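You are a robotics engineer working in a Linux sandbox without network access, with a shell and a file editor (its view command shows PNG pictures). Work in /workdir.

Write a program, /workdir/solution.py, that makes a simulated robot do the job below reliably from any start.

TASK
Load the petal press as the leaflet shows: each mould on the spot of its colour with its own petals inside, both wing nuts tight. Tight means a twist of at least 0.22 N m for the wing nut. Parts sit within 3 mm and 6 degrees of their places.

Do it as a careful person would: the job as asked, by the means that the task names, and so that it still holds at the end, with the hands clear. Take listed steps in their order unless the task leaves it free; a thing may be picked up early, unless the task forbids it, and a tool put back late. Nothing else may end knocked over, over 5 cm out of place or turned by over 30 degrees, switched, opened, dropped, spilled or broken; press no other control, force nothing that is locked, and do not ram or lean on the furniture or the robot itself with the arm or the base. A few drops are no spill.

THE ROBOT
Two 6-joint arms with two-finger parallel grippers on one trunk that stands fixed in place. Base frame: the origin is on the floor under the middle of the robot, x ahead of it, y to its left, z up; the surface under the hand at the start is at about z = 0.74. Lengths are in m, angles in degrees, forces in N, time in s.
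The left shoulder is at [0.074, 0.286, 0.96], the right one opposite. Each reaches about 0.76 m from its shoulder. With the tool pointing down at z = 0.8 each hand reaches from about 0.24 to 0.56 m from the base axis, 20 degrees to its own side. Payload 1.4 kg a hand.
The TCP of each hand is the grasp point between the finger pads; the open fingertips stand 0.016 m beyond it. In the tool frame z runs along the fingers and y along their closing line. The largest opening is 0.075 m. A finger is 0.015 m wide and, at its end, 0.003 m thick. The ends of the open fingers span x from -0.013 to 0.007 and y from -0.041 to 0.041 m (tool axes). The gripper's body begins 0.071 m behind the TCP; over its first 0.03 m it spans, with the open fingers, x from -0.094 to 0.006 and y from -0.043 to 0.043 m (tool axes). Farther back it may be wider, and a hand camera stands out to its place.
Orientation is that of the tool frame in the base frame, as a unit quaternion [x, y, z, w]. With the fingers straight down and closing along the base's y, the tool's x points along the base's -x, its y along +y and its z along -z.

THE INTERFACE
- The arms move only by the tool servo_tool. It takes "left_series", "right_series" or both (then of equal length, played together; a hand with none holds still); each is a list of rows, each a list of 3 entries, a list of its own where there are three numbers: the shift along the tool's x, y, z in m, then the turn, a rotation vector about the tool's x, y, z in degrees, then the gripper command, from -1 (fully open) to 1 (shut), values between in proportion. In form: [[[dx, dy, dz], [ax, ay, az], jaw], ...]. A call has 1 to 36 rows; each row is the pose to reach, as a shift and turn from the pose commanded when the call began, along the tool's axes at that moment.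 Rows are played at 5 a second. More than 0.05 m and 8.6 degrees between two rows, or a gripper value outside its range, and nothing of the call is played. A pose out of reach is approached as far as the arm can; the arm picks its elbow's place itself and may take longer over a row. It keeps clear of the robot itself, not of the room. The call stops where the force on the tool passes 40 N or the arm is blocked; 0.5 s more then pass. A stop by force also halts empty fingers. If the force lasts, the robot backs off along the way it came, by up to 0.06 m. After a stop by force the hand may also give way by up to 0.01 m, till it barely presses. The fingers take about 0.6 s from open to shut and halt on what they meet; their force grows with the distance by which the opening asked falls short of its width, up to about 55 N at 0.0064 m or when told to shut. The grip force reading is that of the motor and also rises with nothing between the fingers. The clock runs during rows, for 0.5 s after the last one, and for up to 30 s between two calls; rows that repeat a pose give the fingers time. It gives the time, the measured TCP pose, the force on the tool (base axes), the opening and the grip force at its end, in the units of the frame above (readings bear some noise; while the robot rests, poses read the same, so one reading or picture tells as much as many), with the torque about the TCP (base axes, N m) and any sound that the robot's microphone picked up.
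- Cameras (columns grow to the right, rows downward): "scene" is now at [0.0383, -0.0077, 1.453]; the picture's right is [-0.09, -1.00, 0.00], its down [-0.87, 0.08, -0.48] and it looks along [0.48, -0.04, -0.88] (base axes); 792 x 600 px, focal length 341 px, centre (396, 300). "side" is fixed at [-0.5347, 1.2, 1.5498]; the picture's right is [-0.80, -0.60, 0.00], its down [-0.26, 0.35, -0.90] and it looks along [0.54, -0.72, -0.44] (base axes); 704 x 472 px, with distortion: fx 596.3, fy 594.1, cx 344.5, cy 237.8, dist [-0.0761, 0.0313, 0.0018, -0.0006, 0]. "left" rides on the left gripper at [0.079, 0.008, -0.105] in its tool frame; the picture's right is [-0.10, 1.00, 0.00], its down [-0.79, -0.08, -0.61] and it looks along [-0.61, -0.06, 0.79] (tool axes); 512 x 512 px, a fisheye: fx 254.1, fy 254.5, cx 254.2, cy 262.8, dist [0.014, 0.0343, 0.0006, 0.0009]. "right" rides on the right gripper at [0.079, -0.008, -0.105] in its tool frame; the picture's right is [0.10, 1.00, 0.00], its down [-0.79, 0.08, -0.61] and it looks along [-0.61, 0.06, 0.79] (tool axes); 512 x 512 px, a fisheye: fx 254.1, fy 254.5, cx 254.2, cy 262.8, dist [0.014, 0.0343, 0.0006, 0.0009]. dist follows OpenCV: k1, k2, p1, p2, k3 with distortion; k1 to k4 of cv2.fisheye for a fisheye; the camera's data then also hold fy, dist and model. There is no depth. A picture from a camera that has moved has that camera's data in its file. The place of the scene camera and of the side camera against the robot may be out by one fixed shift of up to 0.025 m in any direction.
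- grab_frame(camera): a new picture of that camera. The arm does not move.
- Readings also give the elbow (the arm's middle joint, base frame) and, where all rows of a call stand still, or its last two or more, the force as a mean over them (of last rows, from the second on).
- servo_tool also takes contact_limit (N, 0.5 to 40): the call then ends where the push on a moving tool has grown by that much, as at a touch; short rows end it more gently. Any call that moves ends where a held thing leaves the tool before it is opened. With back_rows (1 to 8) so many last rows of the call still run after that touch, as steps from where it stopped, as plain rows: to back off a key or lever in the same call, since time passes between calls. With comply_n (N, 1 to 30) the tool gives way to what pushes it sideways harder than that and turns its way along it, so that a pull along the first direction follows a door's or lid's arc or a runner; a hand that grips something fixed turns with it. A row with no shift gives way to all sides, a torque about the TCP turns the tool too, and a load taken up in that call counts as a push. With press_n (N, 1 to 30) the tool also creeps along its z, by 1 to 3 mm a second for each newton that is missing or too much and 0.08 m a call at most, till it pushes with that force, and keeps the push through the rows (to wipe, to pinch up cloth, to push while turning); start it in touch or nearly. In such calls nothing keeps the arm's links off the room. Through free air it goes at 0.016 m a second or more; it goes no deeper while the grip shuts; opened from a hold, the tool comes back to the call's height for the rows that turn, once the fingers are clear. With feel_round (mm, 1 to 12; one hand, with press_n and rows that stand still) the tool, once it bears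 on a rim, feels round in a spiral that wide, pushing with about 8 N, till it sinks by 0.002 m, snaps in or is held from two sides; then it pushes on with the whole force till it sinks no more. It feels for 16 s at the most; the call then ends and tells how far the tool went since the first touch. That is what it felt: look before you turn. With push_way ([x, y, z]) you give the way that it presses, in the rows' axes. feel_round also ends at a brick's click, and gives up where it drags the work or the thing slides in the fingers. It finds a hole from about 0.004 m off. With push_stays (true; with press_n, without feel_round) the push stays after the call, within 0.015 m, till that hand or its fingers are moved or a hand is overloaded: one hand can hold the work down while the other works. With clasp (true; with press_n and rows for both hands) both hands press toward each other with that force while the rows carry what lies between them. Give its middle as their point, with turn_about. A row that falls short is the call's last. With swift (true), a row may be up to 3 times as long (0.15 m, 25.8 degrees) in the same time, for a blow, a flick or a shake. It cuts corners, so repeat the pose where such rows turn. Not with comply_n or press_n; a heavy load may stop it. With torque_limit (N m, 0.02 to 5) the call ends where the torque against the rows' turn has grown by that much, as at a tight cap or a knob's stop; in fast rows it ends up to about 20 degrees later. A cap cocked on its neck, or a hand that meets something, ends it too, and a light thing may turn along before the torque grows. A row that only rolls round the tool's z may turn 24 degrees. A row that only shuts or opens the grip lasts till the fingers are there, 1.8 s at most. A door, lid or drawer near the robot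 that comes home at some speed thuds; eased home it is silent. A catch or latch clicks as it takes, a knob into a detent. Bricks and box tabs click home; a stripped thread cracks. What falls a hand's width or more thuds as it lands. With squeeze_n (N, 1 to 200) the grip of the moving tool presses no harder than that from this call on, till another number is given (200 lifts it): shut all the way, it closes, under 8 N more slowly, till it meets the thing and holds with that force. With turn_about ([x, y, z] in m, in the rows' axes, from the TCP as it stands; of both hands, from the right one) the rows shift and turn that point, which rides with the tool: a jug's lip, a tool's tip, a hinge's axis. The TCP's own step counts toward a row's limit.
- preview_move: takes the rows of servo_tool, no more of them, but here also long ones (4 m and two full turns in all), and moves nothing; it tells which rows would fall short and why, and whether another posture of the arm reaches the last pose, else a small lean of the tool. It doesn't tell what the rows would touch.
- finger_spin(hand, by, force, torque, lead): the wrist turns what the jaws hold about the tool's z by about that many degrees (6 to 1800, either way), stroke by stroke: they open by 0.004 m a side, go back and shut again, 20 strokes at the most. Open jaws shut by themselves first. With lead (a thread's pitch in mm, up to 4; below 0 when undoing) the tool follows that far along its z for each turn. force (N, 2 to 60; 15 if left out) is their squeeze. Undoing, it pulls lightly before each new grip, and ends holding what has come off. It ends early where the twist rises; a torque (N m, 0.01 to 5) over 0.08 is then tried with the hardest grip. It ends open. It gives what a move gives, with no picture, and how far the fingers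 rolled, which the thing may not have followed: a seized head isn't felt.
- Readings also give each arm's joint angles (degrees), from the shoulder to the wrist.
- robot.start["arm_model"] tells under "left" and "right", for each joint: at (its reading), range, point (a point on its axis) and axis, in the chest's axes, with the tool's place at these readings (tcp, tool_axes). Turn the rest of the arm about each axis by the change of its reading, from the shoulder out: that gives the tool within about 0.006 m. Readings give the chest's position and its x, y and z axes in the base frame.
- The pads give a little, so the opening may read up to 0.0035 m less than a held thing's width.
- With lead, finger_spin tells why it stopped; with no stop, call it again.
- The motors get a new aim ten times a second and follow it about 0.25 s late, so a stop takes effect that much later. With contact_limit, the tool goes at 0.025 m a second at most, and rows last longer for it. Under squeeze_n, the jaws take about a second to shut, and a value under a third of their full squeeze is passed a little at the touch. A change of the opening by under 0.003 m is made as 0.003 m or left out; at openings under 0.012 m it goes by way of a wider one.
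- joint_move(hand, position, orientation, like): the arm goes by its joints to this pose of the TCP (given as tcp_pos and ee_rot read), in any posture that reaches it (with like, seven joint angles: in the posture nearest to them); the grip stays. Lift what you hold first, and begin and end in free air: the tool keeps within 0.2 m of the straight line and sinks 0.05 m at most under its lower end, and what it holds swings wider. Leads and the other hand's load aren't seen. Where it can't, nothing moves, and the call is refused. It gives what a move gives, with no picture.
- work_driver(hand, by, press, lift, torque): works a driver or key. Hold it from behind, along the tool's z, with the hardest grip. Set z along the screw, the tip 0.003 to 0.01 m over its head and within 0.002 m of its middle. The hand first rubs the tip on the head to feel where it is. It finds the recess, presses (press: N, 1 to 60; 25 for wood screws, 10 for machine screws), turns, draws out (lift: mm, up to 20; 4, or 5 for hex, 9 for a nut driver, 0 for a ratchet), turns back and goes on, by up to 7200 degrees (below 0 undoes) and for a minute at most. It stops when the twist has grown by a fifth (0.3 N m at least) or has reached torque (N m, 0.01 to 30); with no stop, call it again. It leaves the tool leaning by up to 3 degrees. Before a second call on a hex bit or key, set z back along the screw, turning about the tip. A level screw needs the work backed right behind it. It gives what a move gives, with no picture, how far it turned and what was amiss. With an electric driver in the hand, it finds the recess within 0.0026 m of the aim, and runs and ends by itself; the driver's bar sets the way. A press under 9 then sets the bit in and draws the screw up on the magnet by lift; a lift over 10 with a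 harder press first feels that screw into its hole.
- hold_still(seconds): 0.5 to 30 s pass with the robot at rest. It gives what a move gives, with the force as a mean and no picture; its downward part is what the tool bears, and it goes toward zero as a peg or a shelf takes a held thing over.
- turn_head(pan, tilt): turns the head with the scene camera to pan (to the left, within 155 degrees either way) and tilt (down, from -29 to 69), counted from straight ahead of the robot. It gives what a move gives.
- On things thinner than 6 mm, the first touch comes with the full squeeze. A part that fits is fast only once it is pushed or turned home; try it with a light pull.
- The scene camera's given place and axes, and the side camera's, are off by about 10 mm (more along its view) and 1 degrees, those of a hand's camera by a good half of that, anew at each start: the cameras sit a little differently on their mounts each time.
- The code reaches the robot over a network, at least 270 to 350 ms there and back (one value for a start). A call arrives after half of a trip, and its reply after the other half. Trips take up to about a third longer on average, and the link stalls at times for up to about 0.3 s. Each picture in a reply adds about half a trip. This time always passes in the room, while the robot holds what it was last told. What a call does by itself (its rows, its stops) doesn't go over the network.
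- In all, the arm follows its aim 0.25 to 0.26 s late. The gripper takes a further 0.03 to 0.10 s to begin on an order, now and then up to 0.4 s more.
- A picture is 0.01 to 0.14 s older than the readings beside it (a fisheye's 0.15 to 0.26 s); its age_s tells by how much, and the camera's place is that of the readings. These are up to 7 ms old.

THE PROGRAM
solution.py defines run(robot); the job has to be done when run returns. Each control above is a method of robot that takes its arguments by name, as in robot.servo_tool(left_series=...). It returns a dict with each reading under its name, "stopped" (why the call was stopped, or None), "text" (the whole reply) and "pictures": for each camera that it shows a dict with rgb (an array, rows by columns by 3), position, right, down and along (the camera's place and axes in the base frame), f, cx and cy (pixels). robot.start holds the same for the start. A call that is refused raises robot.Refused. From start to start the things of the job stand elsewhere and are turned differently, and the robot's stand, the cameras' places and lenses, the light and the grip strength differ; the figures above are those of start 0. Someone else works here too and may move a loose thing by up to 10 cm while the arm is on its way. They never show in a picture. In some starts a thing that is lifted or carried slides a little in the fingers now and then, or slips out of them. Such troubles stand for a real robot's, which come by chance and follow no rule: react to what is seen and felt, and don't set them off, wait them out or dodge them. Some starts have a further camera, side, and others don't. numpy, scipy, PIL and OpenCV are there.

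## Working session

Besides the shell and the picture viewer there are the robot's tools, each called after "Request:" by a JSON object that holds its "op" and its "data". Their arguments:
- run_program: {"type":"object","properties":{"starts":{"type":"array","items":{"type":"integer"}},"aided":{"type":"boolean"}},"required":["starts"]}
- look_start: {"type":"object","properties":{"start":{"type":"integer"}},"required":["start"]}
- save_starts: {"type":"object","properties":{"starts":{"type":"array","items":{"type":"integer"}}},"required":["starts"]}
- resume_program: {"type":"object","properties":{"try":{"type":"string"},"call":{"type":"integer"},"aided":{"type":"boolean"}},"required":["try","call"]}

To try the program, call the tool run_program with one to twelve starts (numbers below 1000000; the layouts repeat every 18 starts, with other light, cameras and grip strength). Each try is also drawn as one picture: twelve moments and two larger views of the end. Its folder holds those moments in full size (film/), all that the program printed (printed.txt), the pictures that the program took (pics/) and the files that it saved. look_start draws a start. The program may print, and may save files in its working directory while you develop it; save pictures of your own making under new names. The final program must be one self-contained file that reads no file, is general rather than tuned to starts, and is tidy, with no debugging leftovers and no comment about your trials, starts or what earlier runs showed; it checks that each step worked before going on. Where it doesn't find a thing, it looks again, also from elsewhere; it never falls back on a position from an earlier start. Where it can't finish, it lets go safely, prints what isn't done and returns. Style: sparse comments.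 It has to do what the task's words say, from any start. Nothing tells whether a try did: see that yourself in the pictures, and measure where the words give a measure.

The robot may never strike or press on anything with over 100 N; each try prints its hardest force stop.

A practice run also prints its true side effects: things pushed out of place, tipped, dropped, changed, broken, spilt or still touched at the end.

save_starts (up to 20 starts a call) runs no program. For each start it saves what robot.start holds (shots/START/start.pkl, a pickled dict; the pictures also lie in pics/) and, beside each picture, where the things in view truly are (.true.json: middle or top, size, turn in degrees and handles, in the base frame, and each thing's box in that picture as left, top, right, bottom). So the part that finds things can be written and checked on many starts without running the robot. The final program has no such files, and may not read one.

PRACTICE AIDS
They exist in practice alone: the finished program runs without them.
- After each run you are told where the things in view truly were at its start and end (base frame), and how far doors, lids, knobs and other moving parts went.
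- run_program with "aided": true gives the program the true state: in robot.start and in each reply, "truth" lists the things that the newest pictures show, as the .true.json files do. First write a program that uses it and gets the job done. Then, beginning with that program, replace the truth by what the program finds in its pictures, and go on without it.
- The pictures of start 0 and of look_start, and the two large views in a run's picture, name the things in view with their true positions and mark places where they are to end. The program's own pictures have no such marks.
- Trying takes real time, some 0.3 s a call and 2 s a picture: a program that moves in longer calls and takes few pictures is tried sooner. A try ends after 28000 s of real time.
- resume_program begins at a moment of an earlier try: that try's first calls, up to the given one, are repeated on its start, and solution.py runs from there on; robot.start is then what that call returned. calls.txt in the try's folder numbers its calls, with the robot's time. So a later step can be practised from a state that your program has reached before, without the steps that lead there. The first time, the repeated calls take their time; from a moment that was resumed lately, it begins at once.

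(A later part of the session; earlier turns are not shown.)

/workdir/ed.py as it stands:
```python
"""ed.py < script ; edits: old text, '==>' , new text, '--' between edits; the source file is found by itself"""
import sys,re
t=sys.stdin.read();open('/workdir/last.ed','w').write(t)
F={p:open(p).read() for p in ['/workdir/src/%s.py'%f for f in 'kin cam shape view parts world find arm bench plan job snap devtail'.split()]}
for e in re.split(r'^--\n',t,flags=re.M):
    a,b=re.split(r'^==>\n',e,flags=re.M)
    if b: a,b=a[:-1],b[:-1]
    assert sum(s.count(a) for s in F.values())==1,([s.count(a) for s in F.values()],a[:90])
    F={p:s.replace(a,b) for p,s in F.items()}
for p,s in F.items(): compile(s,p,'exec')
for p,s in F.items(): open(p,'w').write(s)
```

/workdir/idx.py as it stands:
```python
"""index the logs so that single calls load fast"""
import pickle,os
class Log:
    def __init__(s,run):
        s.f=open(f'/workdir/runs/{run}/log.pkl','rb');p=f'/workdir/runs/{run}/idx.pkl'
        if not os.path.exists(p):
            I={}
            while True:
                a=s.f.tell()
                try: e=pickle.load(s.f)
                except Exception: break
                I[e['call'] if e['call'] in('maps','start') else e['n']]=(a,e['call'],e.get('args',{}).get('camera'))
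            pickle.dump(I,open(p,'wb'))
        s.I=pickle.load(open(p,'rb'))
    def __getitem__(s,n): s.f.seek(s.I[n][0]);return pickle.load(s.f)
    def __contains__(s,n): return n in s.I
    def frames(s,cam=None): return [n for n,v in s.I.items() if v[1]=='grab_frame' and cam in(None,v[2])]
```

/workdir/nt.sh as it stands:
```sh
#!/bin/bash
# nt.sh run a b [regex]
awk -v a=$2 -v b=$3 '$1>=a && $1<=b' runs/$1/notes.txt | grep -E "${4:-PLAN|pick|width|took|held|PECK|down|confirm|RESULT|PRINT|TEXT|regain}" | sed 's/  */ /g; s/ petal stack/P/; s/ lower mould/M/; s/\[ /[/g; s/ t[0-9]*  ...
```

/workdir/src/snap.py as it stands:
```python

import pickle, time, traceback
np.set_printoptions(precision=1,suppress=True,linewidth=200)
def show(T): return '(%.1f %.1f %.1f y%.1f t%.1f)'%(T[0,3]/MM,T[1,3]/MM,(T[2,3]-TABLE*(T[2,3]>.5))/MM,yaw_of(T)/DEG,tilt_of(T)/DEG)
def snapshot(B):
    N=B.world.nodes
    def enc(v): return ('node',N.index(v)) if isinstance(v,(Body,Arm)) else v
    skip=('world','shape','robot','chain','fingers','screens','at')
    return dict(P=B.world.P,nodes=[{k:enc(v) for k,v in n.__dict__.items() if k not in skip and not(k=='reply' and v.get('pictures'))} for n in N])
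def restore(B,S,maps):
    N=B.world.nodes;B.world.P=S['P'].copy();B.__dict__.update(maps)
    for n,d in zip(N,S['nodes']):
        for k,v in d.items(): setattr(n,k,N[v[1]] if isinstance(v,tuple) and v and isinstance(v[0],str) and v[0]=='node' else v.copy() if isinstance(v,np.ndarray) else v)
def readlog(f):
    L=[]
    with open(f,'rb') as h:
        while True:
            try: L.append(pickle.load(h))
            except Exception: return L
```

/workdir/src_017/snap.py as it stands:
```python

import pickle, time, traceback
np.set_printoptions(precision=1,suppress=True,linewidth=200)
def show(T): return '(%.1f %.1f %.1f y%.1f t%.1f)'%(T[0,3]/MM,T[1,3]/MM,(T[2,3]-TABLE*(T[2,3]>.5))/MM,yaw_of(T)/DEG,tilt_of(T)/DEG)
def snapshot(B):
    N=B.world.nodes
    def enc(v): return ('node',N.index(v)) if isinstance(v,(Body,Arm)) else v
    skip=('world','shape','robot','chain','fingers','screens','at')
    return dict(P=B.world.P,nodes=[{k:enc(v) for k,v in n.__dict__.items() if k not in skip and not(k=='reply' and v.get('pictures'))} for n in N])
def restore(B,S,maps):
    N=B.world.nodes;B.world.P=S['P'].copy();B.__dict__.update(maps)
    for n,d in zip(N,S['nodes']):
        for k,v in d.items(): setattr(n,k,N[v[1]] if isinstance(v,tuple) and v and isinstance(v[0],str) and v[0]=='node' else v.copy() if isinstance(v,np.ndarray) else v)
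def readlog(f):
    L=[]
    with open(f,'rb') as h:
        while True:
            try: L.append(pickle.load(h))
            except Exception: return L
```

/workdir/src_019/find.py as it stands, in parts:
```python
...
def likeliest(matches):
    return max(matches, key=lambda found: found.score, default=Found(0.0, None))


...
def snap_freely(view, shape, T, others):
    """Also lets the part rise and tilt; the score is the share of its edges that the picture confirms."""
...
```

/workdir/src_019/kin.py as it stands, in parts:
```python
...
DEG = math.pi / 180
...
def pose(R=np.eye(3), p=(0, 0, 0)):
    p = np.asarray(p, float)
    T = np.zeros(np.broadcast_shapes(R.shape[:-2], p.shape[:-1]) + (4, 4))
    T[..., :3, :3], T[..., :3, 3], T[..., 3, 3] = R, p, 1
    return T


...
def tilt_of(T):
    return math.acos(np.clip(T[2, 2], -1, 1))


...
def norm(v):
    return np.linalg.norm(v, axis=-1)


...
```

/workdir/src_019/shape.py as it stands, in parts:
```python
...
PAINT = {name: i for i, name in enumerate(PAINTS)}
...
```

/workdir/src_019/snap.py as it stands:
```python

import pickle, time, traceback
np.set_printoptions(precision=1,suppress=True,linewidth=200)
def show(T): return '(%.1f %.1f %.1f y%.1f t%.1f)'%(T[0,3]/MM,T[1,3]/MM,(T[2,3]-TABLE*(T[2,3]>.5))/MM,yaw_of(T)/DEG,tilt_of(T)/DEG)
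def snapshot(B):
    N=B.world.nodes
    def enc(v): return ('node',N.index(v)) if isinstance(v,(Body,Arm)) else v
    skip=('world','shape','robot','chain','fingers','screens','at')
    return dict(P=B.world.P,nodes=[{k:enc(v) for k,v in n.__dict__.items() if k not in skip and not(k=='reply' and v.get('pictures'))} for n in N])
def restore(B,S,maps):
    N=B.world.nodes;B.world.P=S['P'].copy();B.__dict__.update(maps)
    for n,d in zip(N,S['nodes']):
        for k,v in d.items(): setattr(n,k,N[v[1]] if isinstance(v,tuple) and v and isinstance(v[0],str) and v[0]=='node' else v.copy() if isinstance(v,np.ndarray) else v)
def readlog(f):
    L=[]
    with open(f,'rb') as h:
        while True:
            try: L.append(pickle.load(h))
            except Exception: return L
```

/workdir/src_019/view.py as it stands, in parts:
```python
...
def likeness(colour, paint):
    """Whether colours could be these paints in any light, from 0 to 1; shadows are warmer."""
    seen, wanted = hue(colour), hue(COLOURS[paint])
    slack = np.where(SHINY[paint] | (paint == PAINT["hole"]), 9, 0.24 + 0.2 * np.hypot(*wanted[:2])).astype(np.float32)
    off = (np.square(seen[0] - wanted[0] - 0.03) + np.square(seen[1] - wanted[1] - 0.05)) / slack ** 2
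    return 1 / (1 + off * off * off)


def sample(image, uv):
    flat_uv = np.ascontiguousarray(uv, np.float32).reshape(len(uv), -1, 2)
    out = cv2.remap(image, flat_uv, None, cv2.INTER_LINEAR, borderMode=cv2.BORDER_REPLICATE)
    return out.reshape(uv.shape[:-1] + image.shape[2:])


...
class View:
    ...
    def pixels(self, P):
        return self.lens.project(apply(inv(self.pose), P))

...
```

```bash
cd /workdir && python lv.py 019_start70 409 418 o k=3; cat lv.py | head -40
```

```text
"""lv.py run n1 n2 ... [o] [c=x0,y0,x1,y1] [s=scale] [k=cols] : pictures of a log (o: overlay of the state after it)"""
from dev import *
import dev
exec(open('/workdir/src/snap.py').read())
class Fake:
    def grab_frame(self,camera): return dict(pictures={camera:self.pic})
from idx import Log
def opening(run):
    L=Log(run);R=Fake();R.start=L['start']['reply'];job=Job(R);R.job=job
    return L,R,job.bench,L['maps']['maps'] if 'maps' in L else {}
def state(L,B,maps,n):
    while 'state' not in L[n]: n+=1
    restore(B,pickle.loads(L[n]['state']),maps)
def notes(run,word): return [(int(l.split()[0]),l.strip()) for l in open(f'/workdir/runs/{run}/notes.txt') if word in l and l[0].isdigit()]
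def runs(k): return sorted([r.split('/')[-1] for r in glob.glob(f'/workdir/runs/{k}_*')],key=lambda r:int(r.split('start')[1]))
def pic(e):
    c,p=list(e['reply']['pictures'].items())[0];return c,dict(p,rgb=cv2.imdecode(p['rgb'],1))
if __name__=='__main__':
    A=sys.argv[2:];O=dict(a.split('=') for a in A if '=' in a);L,R,B,maps=opening(sys.argv[1]);ims=[]
    crop=eval(O.get('c','110,130,400,390'));s=int(O.get('s',2))
    for n in [int(a) for a in A if a.isdigit()]:
        while L[n]['call']!='grab_frame': n+=1
        c,p=pic(L[n]);v=View(p)
        if 'o' in A and n+1 in L:
            restore(B,pickle.loads(L[n+1]['state']),maps);a=B.arms[c=='right'];v.pose=(B.head if c=='scene' else a.camera).pose()
            m=draw(v,solids(B.parts),[] if c=='scene' else [(sh,nd.pose()) for sh,nd in a.screens],s,crop)
        else:
            m=cv2.resize((255*np.clip(p['rgb'][crop[1]:crop[3],crop[0]:crop[2],::-1]/255,0,1)**float(O.get('g',.8))).astype('uint8'),None,fx=s,fy=s,interpolation=cv2.INTER_CUBIC)
        m=np.ascontiguousarray(m);cv2.putText(m,'%d %s'%(n,c),(5,18),0,0.6,(0,255,255),2);ims.append(m)
    mont(ims,O.get('f','a.png'),int(O.get('k',min(3,len(ims)))),1,flip=False)
```

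```bash
cd /workdir && python lv.py 019_start70 409 411 415 418 o k=2 c=0,60,512,460 s=2
```

```text
(no output)
```

View /workdir/a.png

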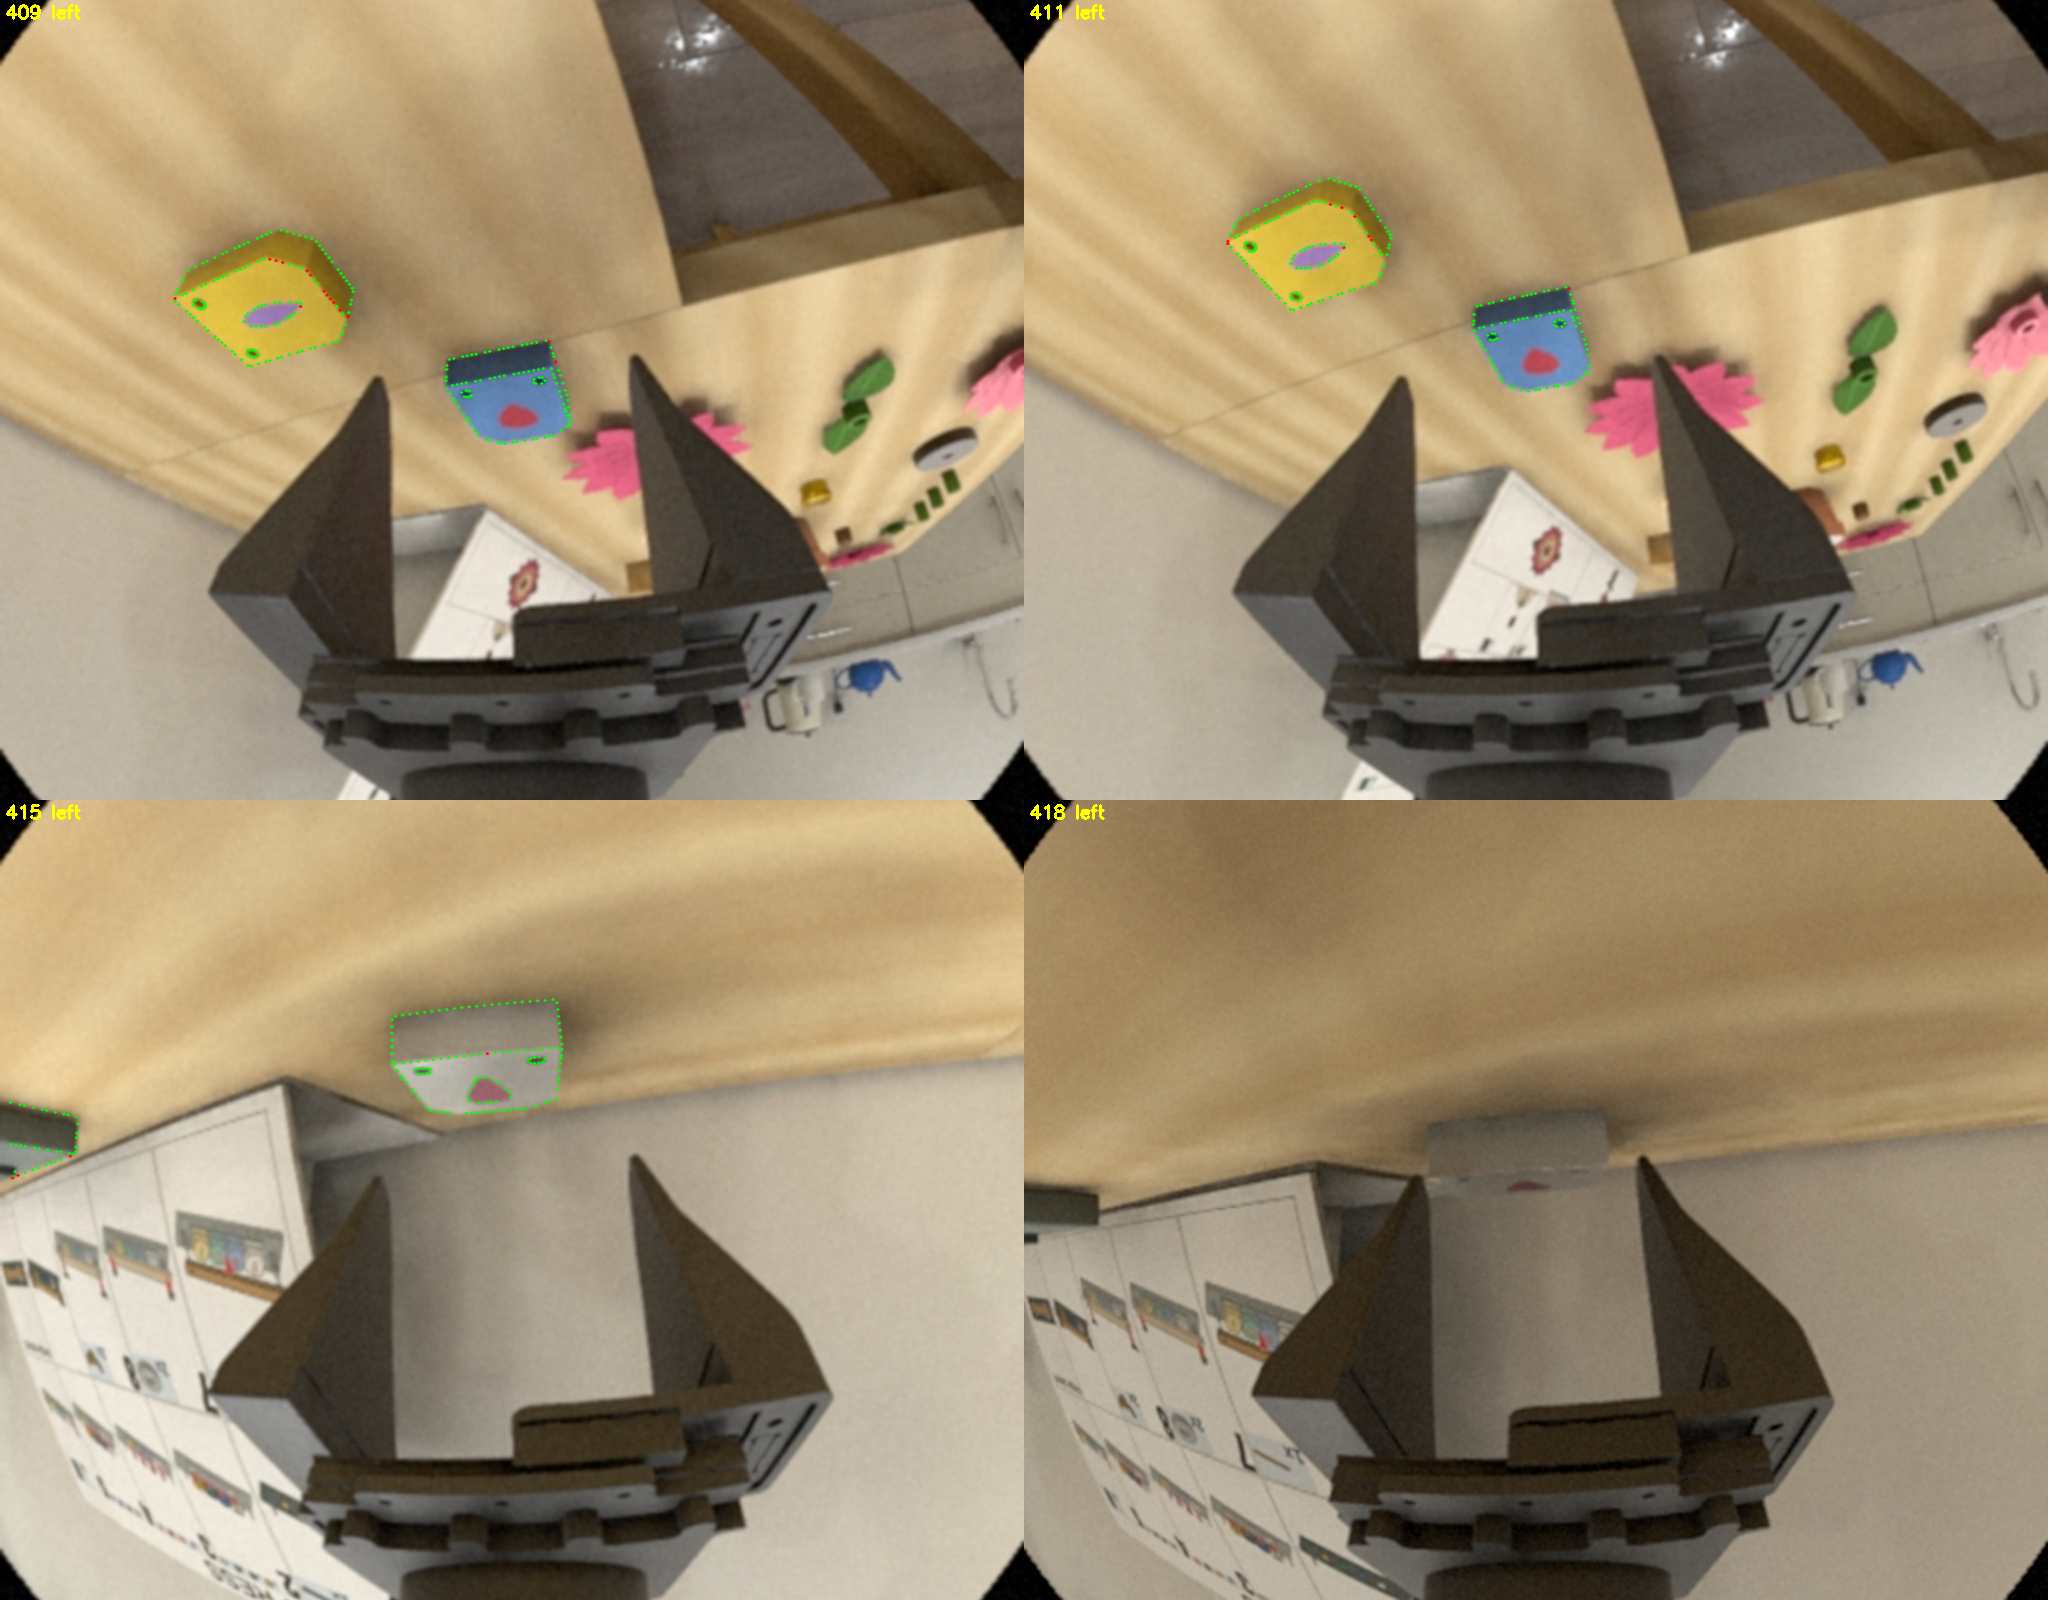

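```bash
cd /workdir && cat src/world.py | sed -n 1,110p; cat an60.py; sed -n 1,75p src/parts.py
```

```text
# ---------------------------------------------------------------- what is where: one Kalman filter

def lever(link, start, end):
    link = link.copy()
    link[:3] += np.cross(link[3:].T, end - start).T
    return link


def sigmas(xy, z, tilt, yaw):
    return np.array([xy * MM, xy * MM, z * MM, tilt * DEG, tilt * DEG, yaw * DEG])


class Body:
    """A rigid thing whose pose is estimated against its parent: the room, the press or a hand."""

    def __init__(self, world, name, kind=None, shape=None, paint=None):
        self.world, self.name, self.kind, self.shape, self.paint = world, name, kind, shape, paint
        self.at = world.claim(self, 6)
        self.parent, self.local, self.seat = None, np.eye(4), None
        self.known = self.sure = False
        self.seen, self.support = 0, 0.0

    def put(self, T, sigma, parent=None):
        self.local = T if parent is None else inv(parent.pose()) @ T
        self.parent, self.known, self.seat = parent, True, None
        self.world.reset(self.at, sigma)

    def yaw_doubt(self, rim):
        """The turn in degrees that shifts the rim by so many millimetres."""
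        return 0.01 if self.kind in ROUND else rim * MM / self.shape.radius / DEG

    def move(self, T):
        self.local = twist(untwist(self.local @ inv(self.pose()) @ T))

    def forget(self):
        self.local, self.parent, self.known, self.seat = self.pose(), None, False, None

    def hang(self, parent):
        """Changes the parent, and keeps the pose and all that is known about it."""
        T, L = self.pose(), self.link()
        if parent is not None:
            L -= lever(parent.link(), parent.pose()[:3, 3], T[:3, 3])
        F = np.eye(len(self.world.P))
        F[self.at] = np.kron(np.eye(2), T[:3, :3].T) @ L
        self.world.P = F @ self.world.P @ F.T
        self.local, self.parent = T if parent is None else inv(parent.pose()) @ T, parent

    def doubt(self, shifts, turns, about):
        """Allows for shifts, and turns about a point, of about these sizes in the room's axes."""
        T, turns = self.pose(), np.reshape(turns, (-1, 3))
        V = np.r_[np.c_[shifts, np.zeros_like(shifts)], np.c_[np.cross(turns, T[:3, 3] - about), turns]]
        V = V @ np.kron(np.eye(2), T[:3, :3])
        self.world.P[np.ix_(self.at, self.at)] += V.T @ V

    def pose(self, x=None):
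        T = self.local if x is None else self.local @ twist(x[self.at])
        return T if self.parent is None else self.parent.pose(x) @ T

    def link(self):
        T = self.pose()
        if self.parent is None:
            L = np.zeros((6, len(self.world.P)))
        else:
            L = lever(self.parent.link(), self.parent.pose()[:3, 3], T[:3, 3])
        L[:3, self.at[:3]] = L[3:, self.at[3:]] = T[:3, :3]
        return L

    def absorb(self, x):
        self.local = twist(untwist(self.local @ twist(x[self.at])))

    def fallen(self):
        return tilt_of(self.pose()) > (2 if self.kind == "bar" else 9) * DEG

    def missed(self):
        return self.seen >= 12 and self.support < 0.42

    def gone(self):
        return self.seen >= (20 if self.seat is None else 50) and self.support < 0.18


class World:
    NOISE = 3.0

    def __init__(self):
        self.nodes, self.P = [], np.zeros((0, 0))

    def claim(self, node, size):
        self.nodes.append(node)
        self.P = np.pad(self.P, (0, size))
        index = np.arange(len(self.P) - size, len(self.P))
        self.reset(index, 1e-5)
        return index

    def reset(self, index, sigma):
        self.fade(index, 0.0, sigma)

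    def fade(self, index, keep, sigma):
        self.P[index] *= keep
        self.P[:, index] *= keep
        self.P[index, index] += (1 - keep ** 2) * np.square(sigma)

    def loosen(self, index, sigma):
        self.P[index, index] += np.square(sigma)

    def absorb(self, x, P):
        for node in self.nodes:
            node.absorb(x)
        self.P = (P + P.T) / 2
from lv import *
import dev
run=sys.argv[1];L,R,B,maps=opening(run);name=sys.argv[2];ims=[]
for n in map(int,sys.argv[3:]):
    while L[n]['call']!='grab_frame': n+=1
    c,p=pic(L[n]);v=View(p);restore(B,pickle.loads(L[n+1]['state']),maps);a=B.arms[c=='right'];v.pose=(B.head if c=='scene' else a.camera).pose()
    b=[b for b in B.parts if b.name.startswith(name)][0];b.forget();t=time.time();print(n,c)
    ok=B.seek(Top(v),b,0.5,() if c=='scene' else a.screens);print(round(time.time()-t,1))
    u=v.pixels(b.pose()[:3,3][None])[0].astype(int);h=30 if c=='scene' else 75;u=np.clip(u,h,np.array(v.lens.size)-h)
    ims.append(draw(v,solids(B.parts),[],300//(2*h),(u[0]-h,u[1]-h,u[0]+h,u[1]+h)))
    if ok and b.fallen():
        t=time.time();m=Planner(B,b).plan(None);print('  plan',round(m.cost,1),m.arm.name,round(m.grip.lean/DEG),m.grip.width,show(m.end),round(time.time()-t,1))
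mont(ims,'a.png',min(6,len(ims)),1,flip=False)


# ---------------------------------------------------------------- the kit

PAIRS = {"white": "pink", "blue": "red", "teal": "orange", "yellow": "purple"}
PETALS = {
    "pink": mirrored([(2.7, -21), (6.8, -9.5), (10.6, 3.6), (12, 13.6), (9.3, 19.6), (4.5, 21)]),
    "red": mirrored([(2.5, -17.5), (12, -6), (15.5, 4.5), (12.8, 12.5), (5, 17.5)]),
    "orange": mirrored([(2.2, -13.5), (11.5, -4), (17, 5.5), (14.8, 10.5), (6, 13.5)]),
    "purple": mirrored([(3, -21.5), (7, -13), (8.5, -3), (7.3, 6), (4.5, 14.5), (1, 21.5)]),
}
HOLLOW = {"pink": 0.0, "red": 1.5, "orange": 1.5, "purple": 0.5}
MOULD = mirrored([(22, -27), (22, 18), (13, 27)])
PLATE, RIB, PITCH, STUD, STUD_TOP, LEAD, BOARD, PEDESTAL = 16.0, 5.0, 49.6, 124.2, 84.0, 1.25, 6.0, 16.0
ROUND = ("sleeve", "washer")
HEIGHT = {"base": PLATE, "lower": 16.0, "petal": 7.0, "lid": 14.0, "sleeve": 34.0, "bar": 14.0, "washer": 6.0,
          "nut": 11.0}


def base_shape():
    s = Shape().solid(prism(rectangle(-145, 145, -41.9, 41.9), 0, PLATE), "slate")
    for k, colour in enumerate(PAIRS):
        x = PITCH * (k - 1.5)
        s.mark(circle(10.9, x, 0, 32), PLATE, colour, "slate").mark(circle(4, x, -37), PLATE, colour, "slate")
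        for g in (1, -1):
            s.solid(prism([(x + g * 22.8, 27.7), (x + g * 14.5, 27.7), (x + g * 22.8, 19.4)], PLATE, PLATE + RIB),
                    "slate")
    for x in PITCH * np.arange(-2, 3):
        s.solid(prism(rectangle(x - 2, x + 2, -27.7, 27.7), PLATE, PLATE + RIB), "slate")
    for g in (1, -1):
        s.solid(prism(rectangle(-101.2, 101.2, g * 27.7, g * 31.6), PLATE, PLATE + RIB), "slate")
        s.solid(prism(circle(3.55, g * STUD, 0, 16), PLATE, STUD_TOP), "steel")
    return s.done()


def lower_shape(colour):
    s = Shape().solid(prism(MOULD, 0, HEIGHT["lower"]), colour)
    for x in (15.5, -15.5):
        s.solid(np.r_[prism(circle(1.6, x, -19.5, 10), HEIGHT["lower"], 24.7), at(circle(0.6, x, -19.5, 10), 26.9)],
                "steel")
    return s.done()


def lid_shape(colour):
    top, petal = HEIGHT["lid"], PAIRS[colour]
    s = Shape().solid(prism(MOULD, 0, top), colour)
    s.mark(0.6 * (PETALS[petal] + (0, HOLLOW[petal] + 5)), top, petal, colour)
    for x in (15.5, -15.5):
        hole = circle(2.4, x, -19.5, 12)
        s.mark(hole, top, "hole", colour).mark(hole, 0, "hole", colour, -1)
    return s.done()


def petal_shape(colour):
    return Shape().solid(prism(PETALS[colour], 0, HEIGHT["petal"]), colour).done()


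def ring_shape(radius, height, paint, bore=4.85):
    return Shape().solid(prism(circle(radius), 0, height), paint).mark(circle(bore), height, "hole", paint)


def bar_shape():
    s = Shape().solid(prism(rectangle(-142.2, 142.2, -16, 16), 0, HEIGHT["bar"]), "beech")
    for x in (STUD, -STUD):
        s.mark(circle(4.85, x), HEIGHT["bar"], "hole", "beech")
    return s.done()


def nut_shape():
    s = ring_shape(8, HEIGHT["nut"], "brass", 4.6)
    wing = [(7.5, 3), (15.5, 7), (18.8, 15), (18.3, 19.5), (15.5, 21.5), (12.5, 19.5), (7.5, 11)]
    for g in (1, -1):
        s.solid([(g * x, y, z) for x, z in wing for y in (-1.8, 1.8)], "brass")
    return s.done()
```

```bash
cd /workdir && ./nt.sh 019_start78 675 790 'PLAN|pick|took|PECK|RESULT|PRINT|seek|TEXT|width' 150; echo; ./nt.sh 019_start58 80 125 'PLAN|pick|took|PECK|RESULT|PRINT|seek|TEXT|down|confirm' 170;  echo; ./nt.sh 019_start76 70 110 'PLAN|pick|took|PECK|RESULT|PRINT|seek|TEXT|down|confirm' 170
```

```text
676 pick nut 2 off [-2. -1. -3.5] [0.4 -0.1 -0. ] support 0.7
679 pick nut 2 off [-0.4 -1.1 -0.4] [0.3 -0.3 -0.2] support 0.75
680 width 15.9
686 pick nut 2 off [3.5 4. 5.7] [-0.7 0.2 0.4] support 0.76
689 pick nut 2 off [0.4 2.5 5.2] [-0.6 -0. 0.1] support 0.79
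692 pick nut 2 off [-2. -2.8 -3.6] [0.7 -0.3 -0.5] support 0.75
695 pick nut 2 off [1. 1.7 4.7] [-0.5 -0. -0.1] support 0.82
696 PRINT the fingers do not get round nut 2
702 pick nut 2 off [2.4 5.6 8.8] [-1.2 0.2 0.5] support 0.74
705 pick nut 2 off [-1.5 -0.5 3.2] [0.2 -0.4 -0.4] support 0.77
708 pick nut 2 off [2.4 1.1 1.8] [-0.4 0.3 0.2] support 0.76
709 width 15.9
715 pick nut 2 off [-1.5 1.3 -3.4] [0.4 0.1 0.1] support 0.7
718 pick nut 2 off [4.9 1.6 6.8] [-0.9 0.2 0.2] support 0.69
721 pick nut 2 off [-1.6 -2.7 -3.5] [0.7 -0.3 -0.4] support 0.69
724 pick nut 2 off [-0.4 -1.5 1.1] [0.1 -0. 0.1] support 0.72
725 width 15.9
731 pick nut 2 off [1. 2.7 0.4] [-0.5 0.2 0.5] support 0.73
732 width 15.9
738 pick nut 2 off [1. -0.3 2.8] [0.2 -0.1 0.2] support 0.67
741 pick nut 2 off [3.9 3.2 8.4] [-1.2 0.2 0.5] support 0.77
744 pick nut 2 off [-2.9 -1.6 -2.9] [0.7 0. -0.2] support 0.7
747 pick nut 2 off [-1.7 -2.1 -4.7] [0.6 -0.3 -0.6] support 0.74
748 PRINT the fingers do not get round nut 2
755 pick nut 2 off [4.8 4.3 3.3] [-0.7 0.4 0.5] support 0.76
758 pick nut 2 off [0.7 1.9 6.4] [-0.6 0.1 -0.1] support 0.76
761 pick nut 2 off [-1.2 -1. 0.7] [0.3 -0.1 -0.2] support 0.73
762 width 15.9
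768 pick nut 2 off [-0.5 2.8 7.3] [-0.6 0.1 0.3] support 0.79
771 pick nut 2 off [-0.1 -1.2 -1.6] [0.2 -0.1 -0.1] support 0.78
772 width 15.9
778 pick nut 2 off [-0.7 2. -2.1] [0. -0. 0.1] support 0.73
781 pick nut 2 off [0.6 -0.1 3.5] [-0.3 -0.1 -0. ] support 0.76
784 pick nut 2 off [0.6 -0.5 2.9] [-0.4 0.2 -0. ] support 0.76
787 pick nut 2 off [-0.4 -0.4 1.2] [0.1 -0.1 0. ] support 0.75
788 width 15.9

81 pick blueM off [-0. 0.2 0.8] [0.1 -0.1 -0. ] support 0.84
83 took blueM [5.2 0.2 24.8] 0.78
91 PECK blueM 0 -0.52 [-0.7 0.3 5.3] [0.5 0.3 -0. ] 0.68 [5.5 0.1 25.4]
95 PECK blueM 1 2.43 [0.2 -0.2 1.8] [-0. 2.5 -0.1] 0.74 [4.6 0.2 24.7]
96 down [-0.3 -0.2 1.8]
99 confirm blueM 0.74 0.74 [0.2 1. 0.1 -0.1 0.5 -0.1]
99 RESULT blueM True False [-0. 0.6 1.1] [-0.3 1.9 0. ] support 0.86 0.74
99 PRINT blueM is not seated
101 PLAN blueM left 15 54.0 3.2 True (397.0 -84.8 17.7 y-89.9 t4.5) (396.9 -85.4 15.9 y-89.5 t0.1)
110 pick blueM off [1.3 -1.2 1.9] [-0.3 -1.1 -0.2] support 0.9
113 pick blueM off [1.2 0.6 0.9] [0.3 0.4 -0.1] support 0.93
115 took blueM [6. 0.3 24.9] 0.85
122 PECK blueM 0 -0.56 [1.7 0.1 5.3] [0.4 -0.5 0. ] 0.77 [6.1 0.4 25.4]

75 pick blueM off [-1.1 0.1 0.6] [-0.3 -0.4 -0.2] support 0.91
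77 took blueM [3.1 0.4 24.9] 0.83
85 PECK blueM 0 2.91 [-0.4 0.5 1.3] [0.2 2.5 -0.1] 0.67 [2.2 0.4 24.4]
86 down [-1.5 0.3 2. ]
89 confirm blueM 0.73 0.74 [-0.1 1. 0.4 -0. 0.2 0.1]
89 RESULT blueM True False [-1.1 0.6 1.7] [-0.2 3.8 -0. ] support 0.86 0.73
89 PRINT blueM is not seated
91 PLAN blueM left 15 54.0 3.1 True (401.9 -84.3 17.9 y-89.5 t5.2) (401.5 -85.7 15.9 y-89.5 t0.1)
100 pick blueM off [0.9 -1.9 0.7] [0. -1.6 -0.1] support 0.91
102 took blueM [5.8 0.5 25. ] 0.81
109 PECK blueM 0 -1.47 [0.5 0.9 6.3] [0.3 -0.4 -0. ] 0.73 [5.8 0.5 25.8]
```

```bash
cd /workdir && python ed.py <<'E'
    pixel = norm(view.pose[:3, 3] - T[:3, 3]) / view.lens.f[0]
==>
    pixel = max(norm(view.pose[:3, 3] - T[:3, 3]), 0.09) / view.lens.f[0]
--
                score, T = snap_freely(self.view, shape, T, others)
==>
                score, T = snap_freely(self.view, shape, T, others)
                if body.kind == "lid" and T[2, 2] < 0 and not self.view.has_paint(T[:3, 3], body.paint):
                    continue
--
    def on_plane(self, uv, z):
==>
    def has_paint(self, P, paint):
        return likeness(sample(self.image, self.pixels(P[None]))[0], PAINT[paint]) > 0.5

    def on_plane(self, uv, z):
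E
python an60.py 019_start70 "blue lid" 409 411; python an60.py 019_start70 "white lid" 415 ; python an60.py 019_start70 "yellow lid" 409 411; grep -h "seek fallen.*lid.* t1[5-8][0-9]\." runs/01[89]*/notes.txt | head; grep -l "seek fallen.*lid.* t1[5-8][0-9]\." runs/01[89]*/notes.txt
```

```text
409 left
seek blue lid 0.73 (381.0 438.3 0.0 y-9.6 t0.0)
seek fallen blue lid 0.92 (380.8 438.0 0.4 y-9.2 t1.9)
3.3
411 left
seek blue lid 0.74 (381.0 437.5 0.0 y-11.0 t0.0)
seek fallen blue lid 0.99 (380.3 436.9 0.8 y-9.4 t1.7)
2.8
415 left
seek white lid 0.55 (605.2 215.8 0.0 y-110.4 t0.0)
seek fallen white lid 0.57 (595.0 218.7 3.0 y68.2 t29.9)
7.8
409 left
seek yellow lid 0.65 (432.0 337.5 0.0 y82.0 t0.0)
seek fallen yellow lid 0.88 (431.0 337.8 0.1 y82.1 t1.0)
3.6
411 left
seek yellow lid 0.72 (431.1 337.9 0.0 y81.8 t0.0)
seek fallen yellow lid 0.91 (431.4 338.2 -0.4 y82.0 t1.2)
3.6
33 t104 seek fallen white lid 0.83 (368.3 167.3 14.4 y166.6 t177.8)
78 t286 seek fallen white lid 0.85 (323.5 151.1 14.1 y53.9 t179.2)
135 t494 seek fallen white lid 0.88 (347.1 145.5 13.6 y-42.0 t179.9)
143 t554 seek fallen white lid 0.88 (347.2 145.5 13.7 y-130.7 t179.9)
151 t610 seek fallen white lid 0.88 (347.2 145.4 13.7 y-60.6 t179.8)
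160 t673 seek fallen white lid 0.88 (347.2 145.5 13.7 y-111.3 t179.9)
168 t732 seek fallen white lid 0.88 (347.2 145.5 13.7 y-71.4 t179.8)
177 t792 seek fallen white lid 0.88 (347.2 145.6 13.7 y-148.9 t179.9)
185 t851 seek fallen white lid 0.88 (347.2 145.5 13.7 y-85.1 t179.8)
409 t1202 seek fallen blue lid 0.94 (381.0 438.2 13.8 y167.5 t178.3)
runs/018_start8/notes.txt
runs/019_start70/notes.txt
```

```bash
cd /workdir && python ed.py <<'E'
            for _, T in sorted(rough, key=lambda found: -found.score)[:8]:
==>
            level = likeliest(found for found in rough if tilt_of(found.pose) < DEG)
            for _, T in sorted(rough, key=lambda found: -found.score - (found is level))[:9]:
E
python an60.py 019_start70 "white lid" 415 418; python an60.py 018_start8 "white lid" 33 78 135; ./nt.sh 019_start68 135 215 'PLAN|pick|took|PECK|RESULT|PRINT|seek|TEXT|INSPECT|held' 150; echo;  ./nt.sh 019_start86 325 410 'PLAN|pick|took|PECK|RESULT|PRINT|seek|TEXT|INSPECT|held' 150
```

```text
415 left
seek white lid 0.55 (605.2 215.8 0.0 y-110.4 t0.0)
seek fallen white lid 0.57 (595.0 218.7 3.0 y68.2 t29.9)
8.6
33 left
seek white lid 0.59 (367.8 167.1 0.0 y-173.1 t0.0)
seek fallen white lid 0.88 (368.2 167.4 15.3 y-108.4 t178.1)
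6.7
  plan 148.6 left -10 0.044 (319.8 139.9 15.1 y60.0 t178.1) 9.8
78 left
seek white lid 0.57 (323.6 150.9 0.0 y-84.5 t0.0)
seek fallen white lid 0.87 (323.0 151.5 15.0 y-52.7 t179.0)
7.3
  plan 122.0 left 44 0.054 (260.0 347.0 22.0 y90.0 t90.0) 9.7
135 scene
seek white lid 0.5 (348.5 146.8 0.0 y17.3 t0.0)
seek fallen white lid 0.72 (341.0 142.8 20.8 y-170.2 t161.9)
2.8
  plan 141.6 left 0 0.044 (317.8 119.9 20.4 y180.0 t161.9) 9.4
137 PECK purpleP 0 slid [-1. 2.9 4. ] [-0.3 0.2 0.3] [0.5 0.5 17.8]
141 PECK purpleP 1 slid [-1.5 3.5 4. ] [-0.1 0.1 0.4] [0.5 0.5 17.4]
145 PECK purpleP 2 slid [0.4 3.9 4. ] [0.2 0.3 0.3] [0.4 0.5 17.3]
149 PECK purpleP 3 slid [-1.3 2.5 4. ] [0.5 0.3 0.2] [0.4 0.5 17.3]
153 PECK purpleP 4 slid [0. 4.3 4. ] [-0.4 0.5 -0.4] [0. 0.5 16.1]
157 PECK purpleP 5 slid [-0.5 5.3 4. ] [0. 0.4 -0.1] [-0.1 0.5 15.9]
161 PECK purpleP 6 slid [0.1 5. 4. ] [0.3 0.5 -0.2] [-0.2 0.4 15.7]
165 PECK purpleP 7 slid [-0.9 4.9 4. ] [0.5 0.4 0.3] [-0.3 0.4 15.7]
169 PECK purpleP 8 slid [-0.1 5.3 4. ] [0.9 0.4 0.1] [-0.4 0.3 15.7]
173 PECK purpleP 9 slid [-0.3 5.1 4. ] [1. 0.4 -0.2] [-0.5 0.3 15.8]
181 PRINT purpleP does not go in
184 PLAN orangeP right 22 34.0 3.5 True (506.8 -237.6 16.1 y-99.0 t0.0) (509.4 -33.5 27.9 y-88.8 t0.0)
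190 pick orangeP off [0.7 0.1 1. ] [0. 0.3 -0.1] support 0.71
192 took orangeP [10.6 0.7 15.8] 0.71
195 held orangeP [1.2 0.5 19.9] 0.85 [10.5 0.5 15.9]
199 PECK orangeP 0 slid [0.1 3.1 4. ] [0.9 0.3 -0.1] [10.5 0.5 15.8]
203 PECK orangeP 1 slid [-1.2 3.2 4. ] [1.1 0.1 -0.1] [10.4 0.5 15.7]
207 PECK orangeP 2 slid [-0.9 0.5 4. ] [0.4 0.3 0.4] [10.5 0.5 16.1]
212 INSPECT orangeP 0.83 0.98 [-0.4 -0.1 0.1] [0.1 0.8 0.2]
212 PLAN redP right 22 31.0 3.9 True (482.7 -393.2 16.0 y-98.8 t0.0) (508.3 16.3 27.9 y-88.8 t0.0)

325 held pinkP [1.8 -0.8 15.6] 0.4 [16.6 0.7 9.2]
329 PECK pinkP 0 slid [-7.9 116.1 4. ] [-17.5 0.4 2.3] [13.8 0.2 1.6]
333 PECK pinkP 1 slid [-3.8 43.2 4. ] [-0.3 0.6 -1.3] [14.7 0.2 2.2]
337 PECK pinkP 2 slid [-3.3 21.9 4. ] [0.5 0.3 -0.5] [15.6 0.4 1.8]
341 PECK pinkP 3 slid [-0.9 7.9 4. ] [0.7 0.4 -0.2] [16.3 0.3 2.4]
345 PECK pinkP 4 slid [-2.3 32.8 4. ] [-0.6 -0. 0.2] [15.6 0.3 1.5]
349 PECK pinkP 5 slid [-1.2 5.2 4. ] [0.1 0.4 0.2] [16.7 0.2 2.1]
353 PECK pinkP 6 slid [-0.4 15.9 4. ] [-1.4 0.2 0.7] [17.1 -0.1 1.4]
357 PECK pinkP 7 slid [-0.5 36.8 4. ] [-0.1 -0.1 0.2] [17. -0.2 0.7]
361 PECK pinkP 8 slid [-6.2 138.2 4. ] [0.8 0.2 0.2] [17.3 -0.3 0. ]
365 PECK pinkP 9 slid [-2.3 16. 4. ] [0.8 0.4 -0.2] [17.1 -0.3 -0.1]
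374 PRINT pinkP does not go in
376 PLAN pinkP right 34 42.0 7.3 True (504.7 -287.8 16.0 y-97.7 t0.0) (504.9 67.4 27.8 y-88.6 t0.1)
382 pick pinkP off [1.5 -0.6 1.2] [0.1 -0.1 0. ] support 0.74
384 took pinkP [8. 0.5 17.2] 0.61
388 held pinkP [0.6 -1. 15.6] 0.66 [7.9 0.4 17.5]
392 PECK pinkP 0 slid [-4.9 1.4 4. ] [1.4 -0.5 -1.6] [7.5 0.6 17.5]
396 PECK pinkP 1 slid [-1. 1. 4.] [1.5 1.1 -0. ] [7.4 0.6 16.5]
401 INSPECT pinkP 0.72 0.77 [-0.8 2.3 2.6] [5.5 2.6 2. ]
409 INSPECT pinkP 0.97 0.88 [-0.4 -1.4 0. ] [-0.4 0. 1.5]
409 PLAN blue lid left 15 44.0 3.1 True (477.5 403.3 0.0 y-155.3 t0.0) (506.4 17.5 34.7 y-88.5 t0.1)Traceback (most recent call last):
  File "/workdir/an60.py", line 6, in <module>
    c,p=pic(L[n]);v=View(p);restore(B,pickle.loads(L[n+1]['state']),maps);a=B.arms[c=='right'];v.pose=(B.head if c=='scene' else a.camera).pose()
                                                   ~^^^^^
  File "/workdir/idx.py", line 15, in __getitem__
    def __getitem__(s,n): s.f.seek(s.I[n][0]);return pickle.load(s.f)
                                   ~~~^^^
KeyError: 419
```

```bash
cd /workdir && ./nt.sh 019_start86 300 330 'PLAN|pick|took|PECK|RESULT|PRINT|seek|TEXT|INSPECT|held|width|track' 150; ./nt.sh 019_start68 115 138 'PLAN|pick|took|PECK|RESULT|PRINT|seek|TEXT|INSPECT|held' 150; python lv.py 019_start86 319 321 325 329 341 361 o k=3 s=2 f=b.png;  python lv.py 019_start68 133 137 145 153 161 173 o k=3 s=2; python - <<'E'
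import cv2,numpy as np
cv2.imwrite('/workdir/a.png',np.vstack([cv2.imread('/workdir/b.png'),cv2.imread('/workdir/a.png')]))
E
```

```text
301 track right camera 0.87 missed: []
301 INSPECT redP 0.58 0.67 [0.4 -2.4 2.5] [-5.8 -3. -0.8]
307 track right camera 0.86 missed: []
309 track right camera 0.81 missed: []
309 INSPECT redP 0.96 0.91 [0.2 -0.1 -0.3] [-0.4 -0.5 -0.3]
309 PLAN pinkP right 34 24.0 6.1 True (497.4 -287.4 16.0 y-98.8 t0.0) (505.0 67.1 27.8 y-88.7 t0.1)
313 track right camera 0.75 missed: []
316 track right camera 0.72 missed: []
316 pick pinkP off [2.3 -0.1 1.6] [0.3 0.3 0.2] support 0.53
319 track right camera 0.74 missed: []
319 pick pinkP off [-0.4 1.1 0.4] [-0.3 0. -0.3] support 0.49
320 width 23.7 24.0 3.4
321 track right camera 0.76 missed: []
321 took pinkP [16.9 0.6 9.3] 0.44
325 track right camera 0.75 missed: []
325 track right camera 0.77 missed: [('pinkP', 41, 0.4)]
325 held pinkP [1.8 -0.8 15.6] 0.4 [16.6 0.7 9.2]
327 track right camera 0.75 missed: [('pinkP', 40, 0.34)]
327 track right camera 0.74 missed: [('pinkP', 28, 0.26)]
329 track right camera 0.7 missed: []
329 PECK pinkP 0 slid [-7.9 116.1 4. ] [-17.5 0.4 2.3] [13.8 0.2 1.6]
116 PECK yellowM 0 4.99 [-0.7 0.6 -0.1] [0.2 0.4 -0.1] 0.85 [11. 0. 23.2]
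119 RESULT yellowM True True [-0.8 -0.2 -0.1] [0.2 -0.3 0.3] support 0.86 0.83
119 PLAN purpleP right 15 17.0 2.9 True (491.6 -339.1 16.0 y-98.9 t0.0) (511.5 -81.2 28.0 y-88.5 t0.1)
128 pick purpleP off [0.5 0.3 0.9] [0.2 0.1 0.1] support 0.96
130 took purpleP [0.7 0.4 18.9] 0.92
133 held purpleP [0.5 -0.4 17. ] 0.92 [0.8 0.5 19.1]
137 PECK purpleP 0 slid [-1. 2.9 4. ] [-0.3 0.2 0.3] [0.5 0.5 17.8]
```

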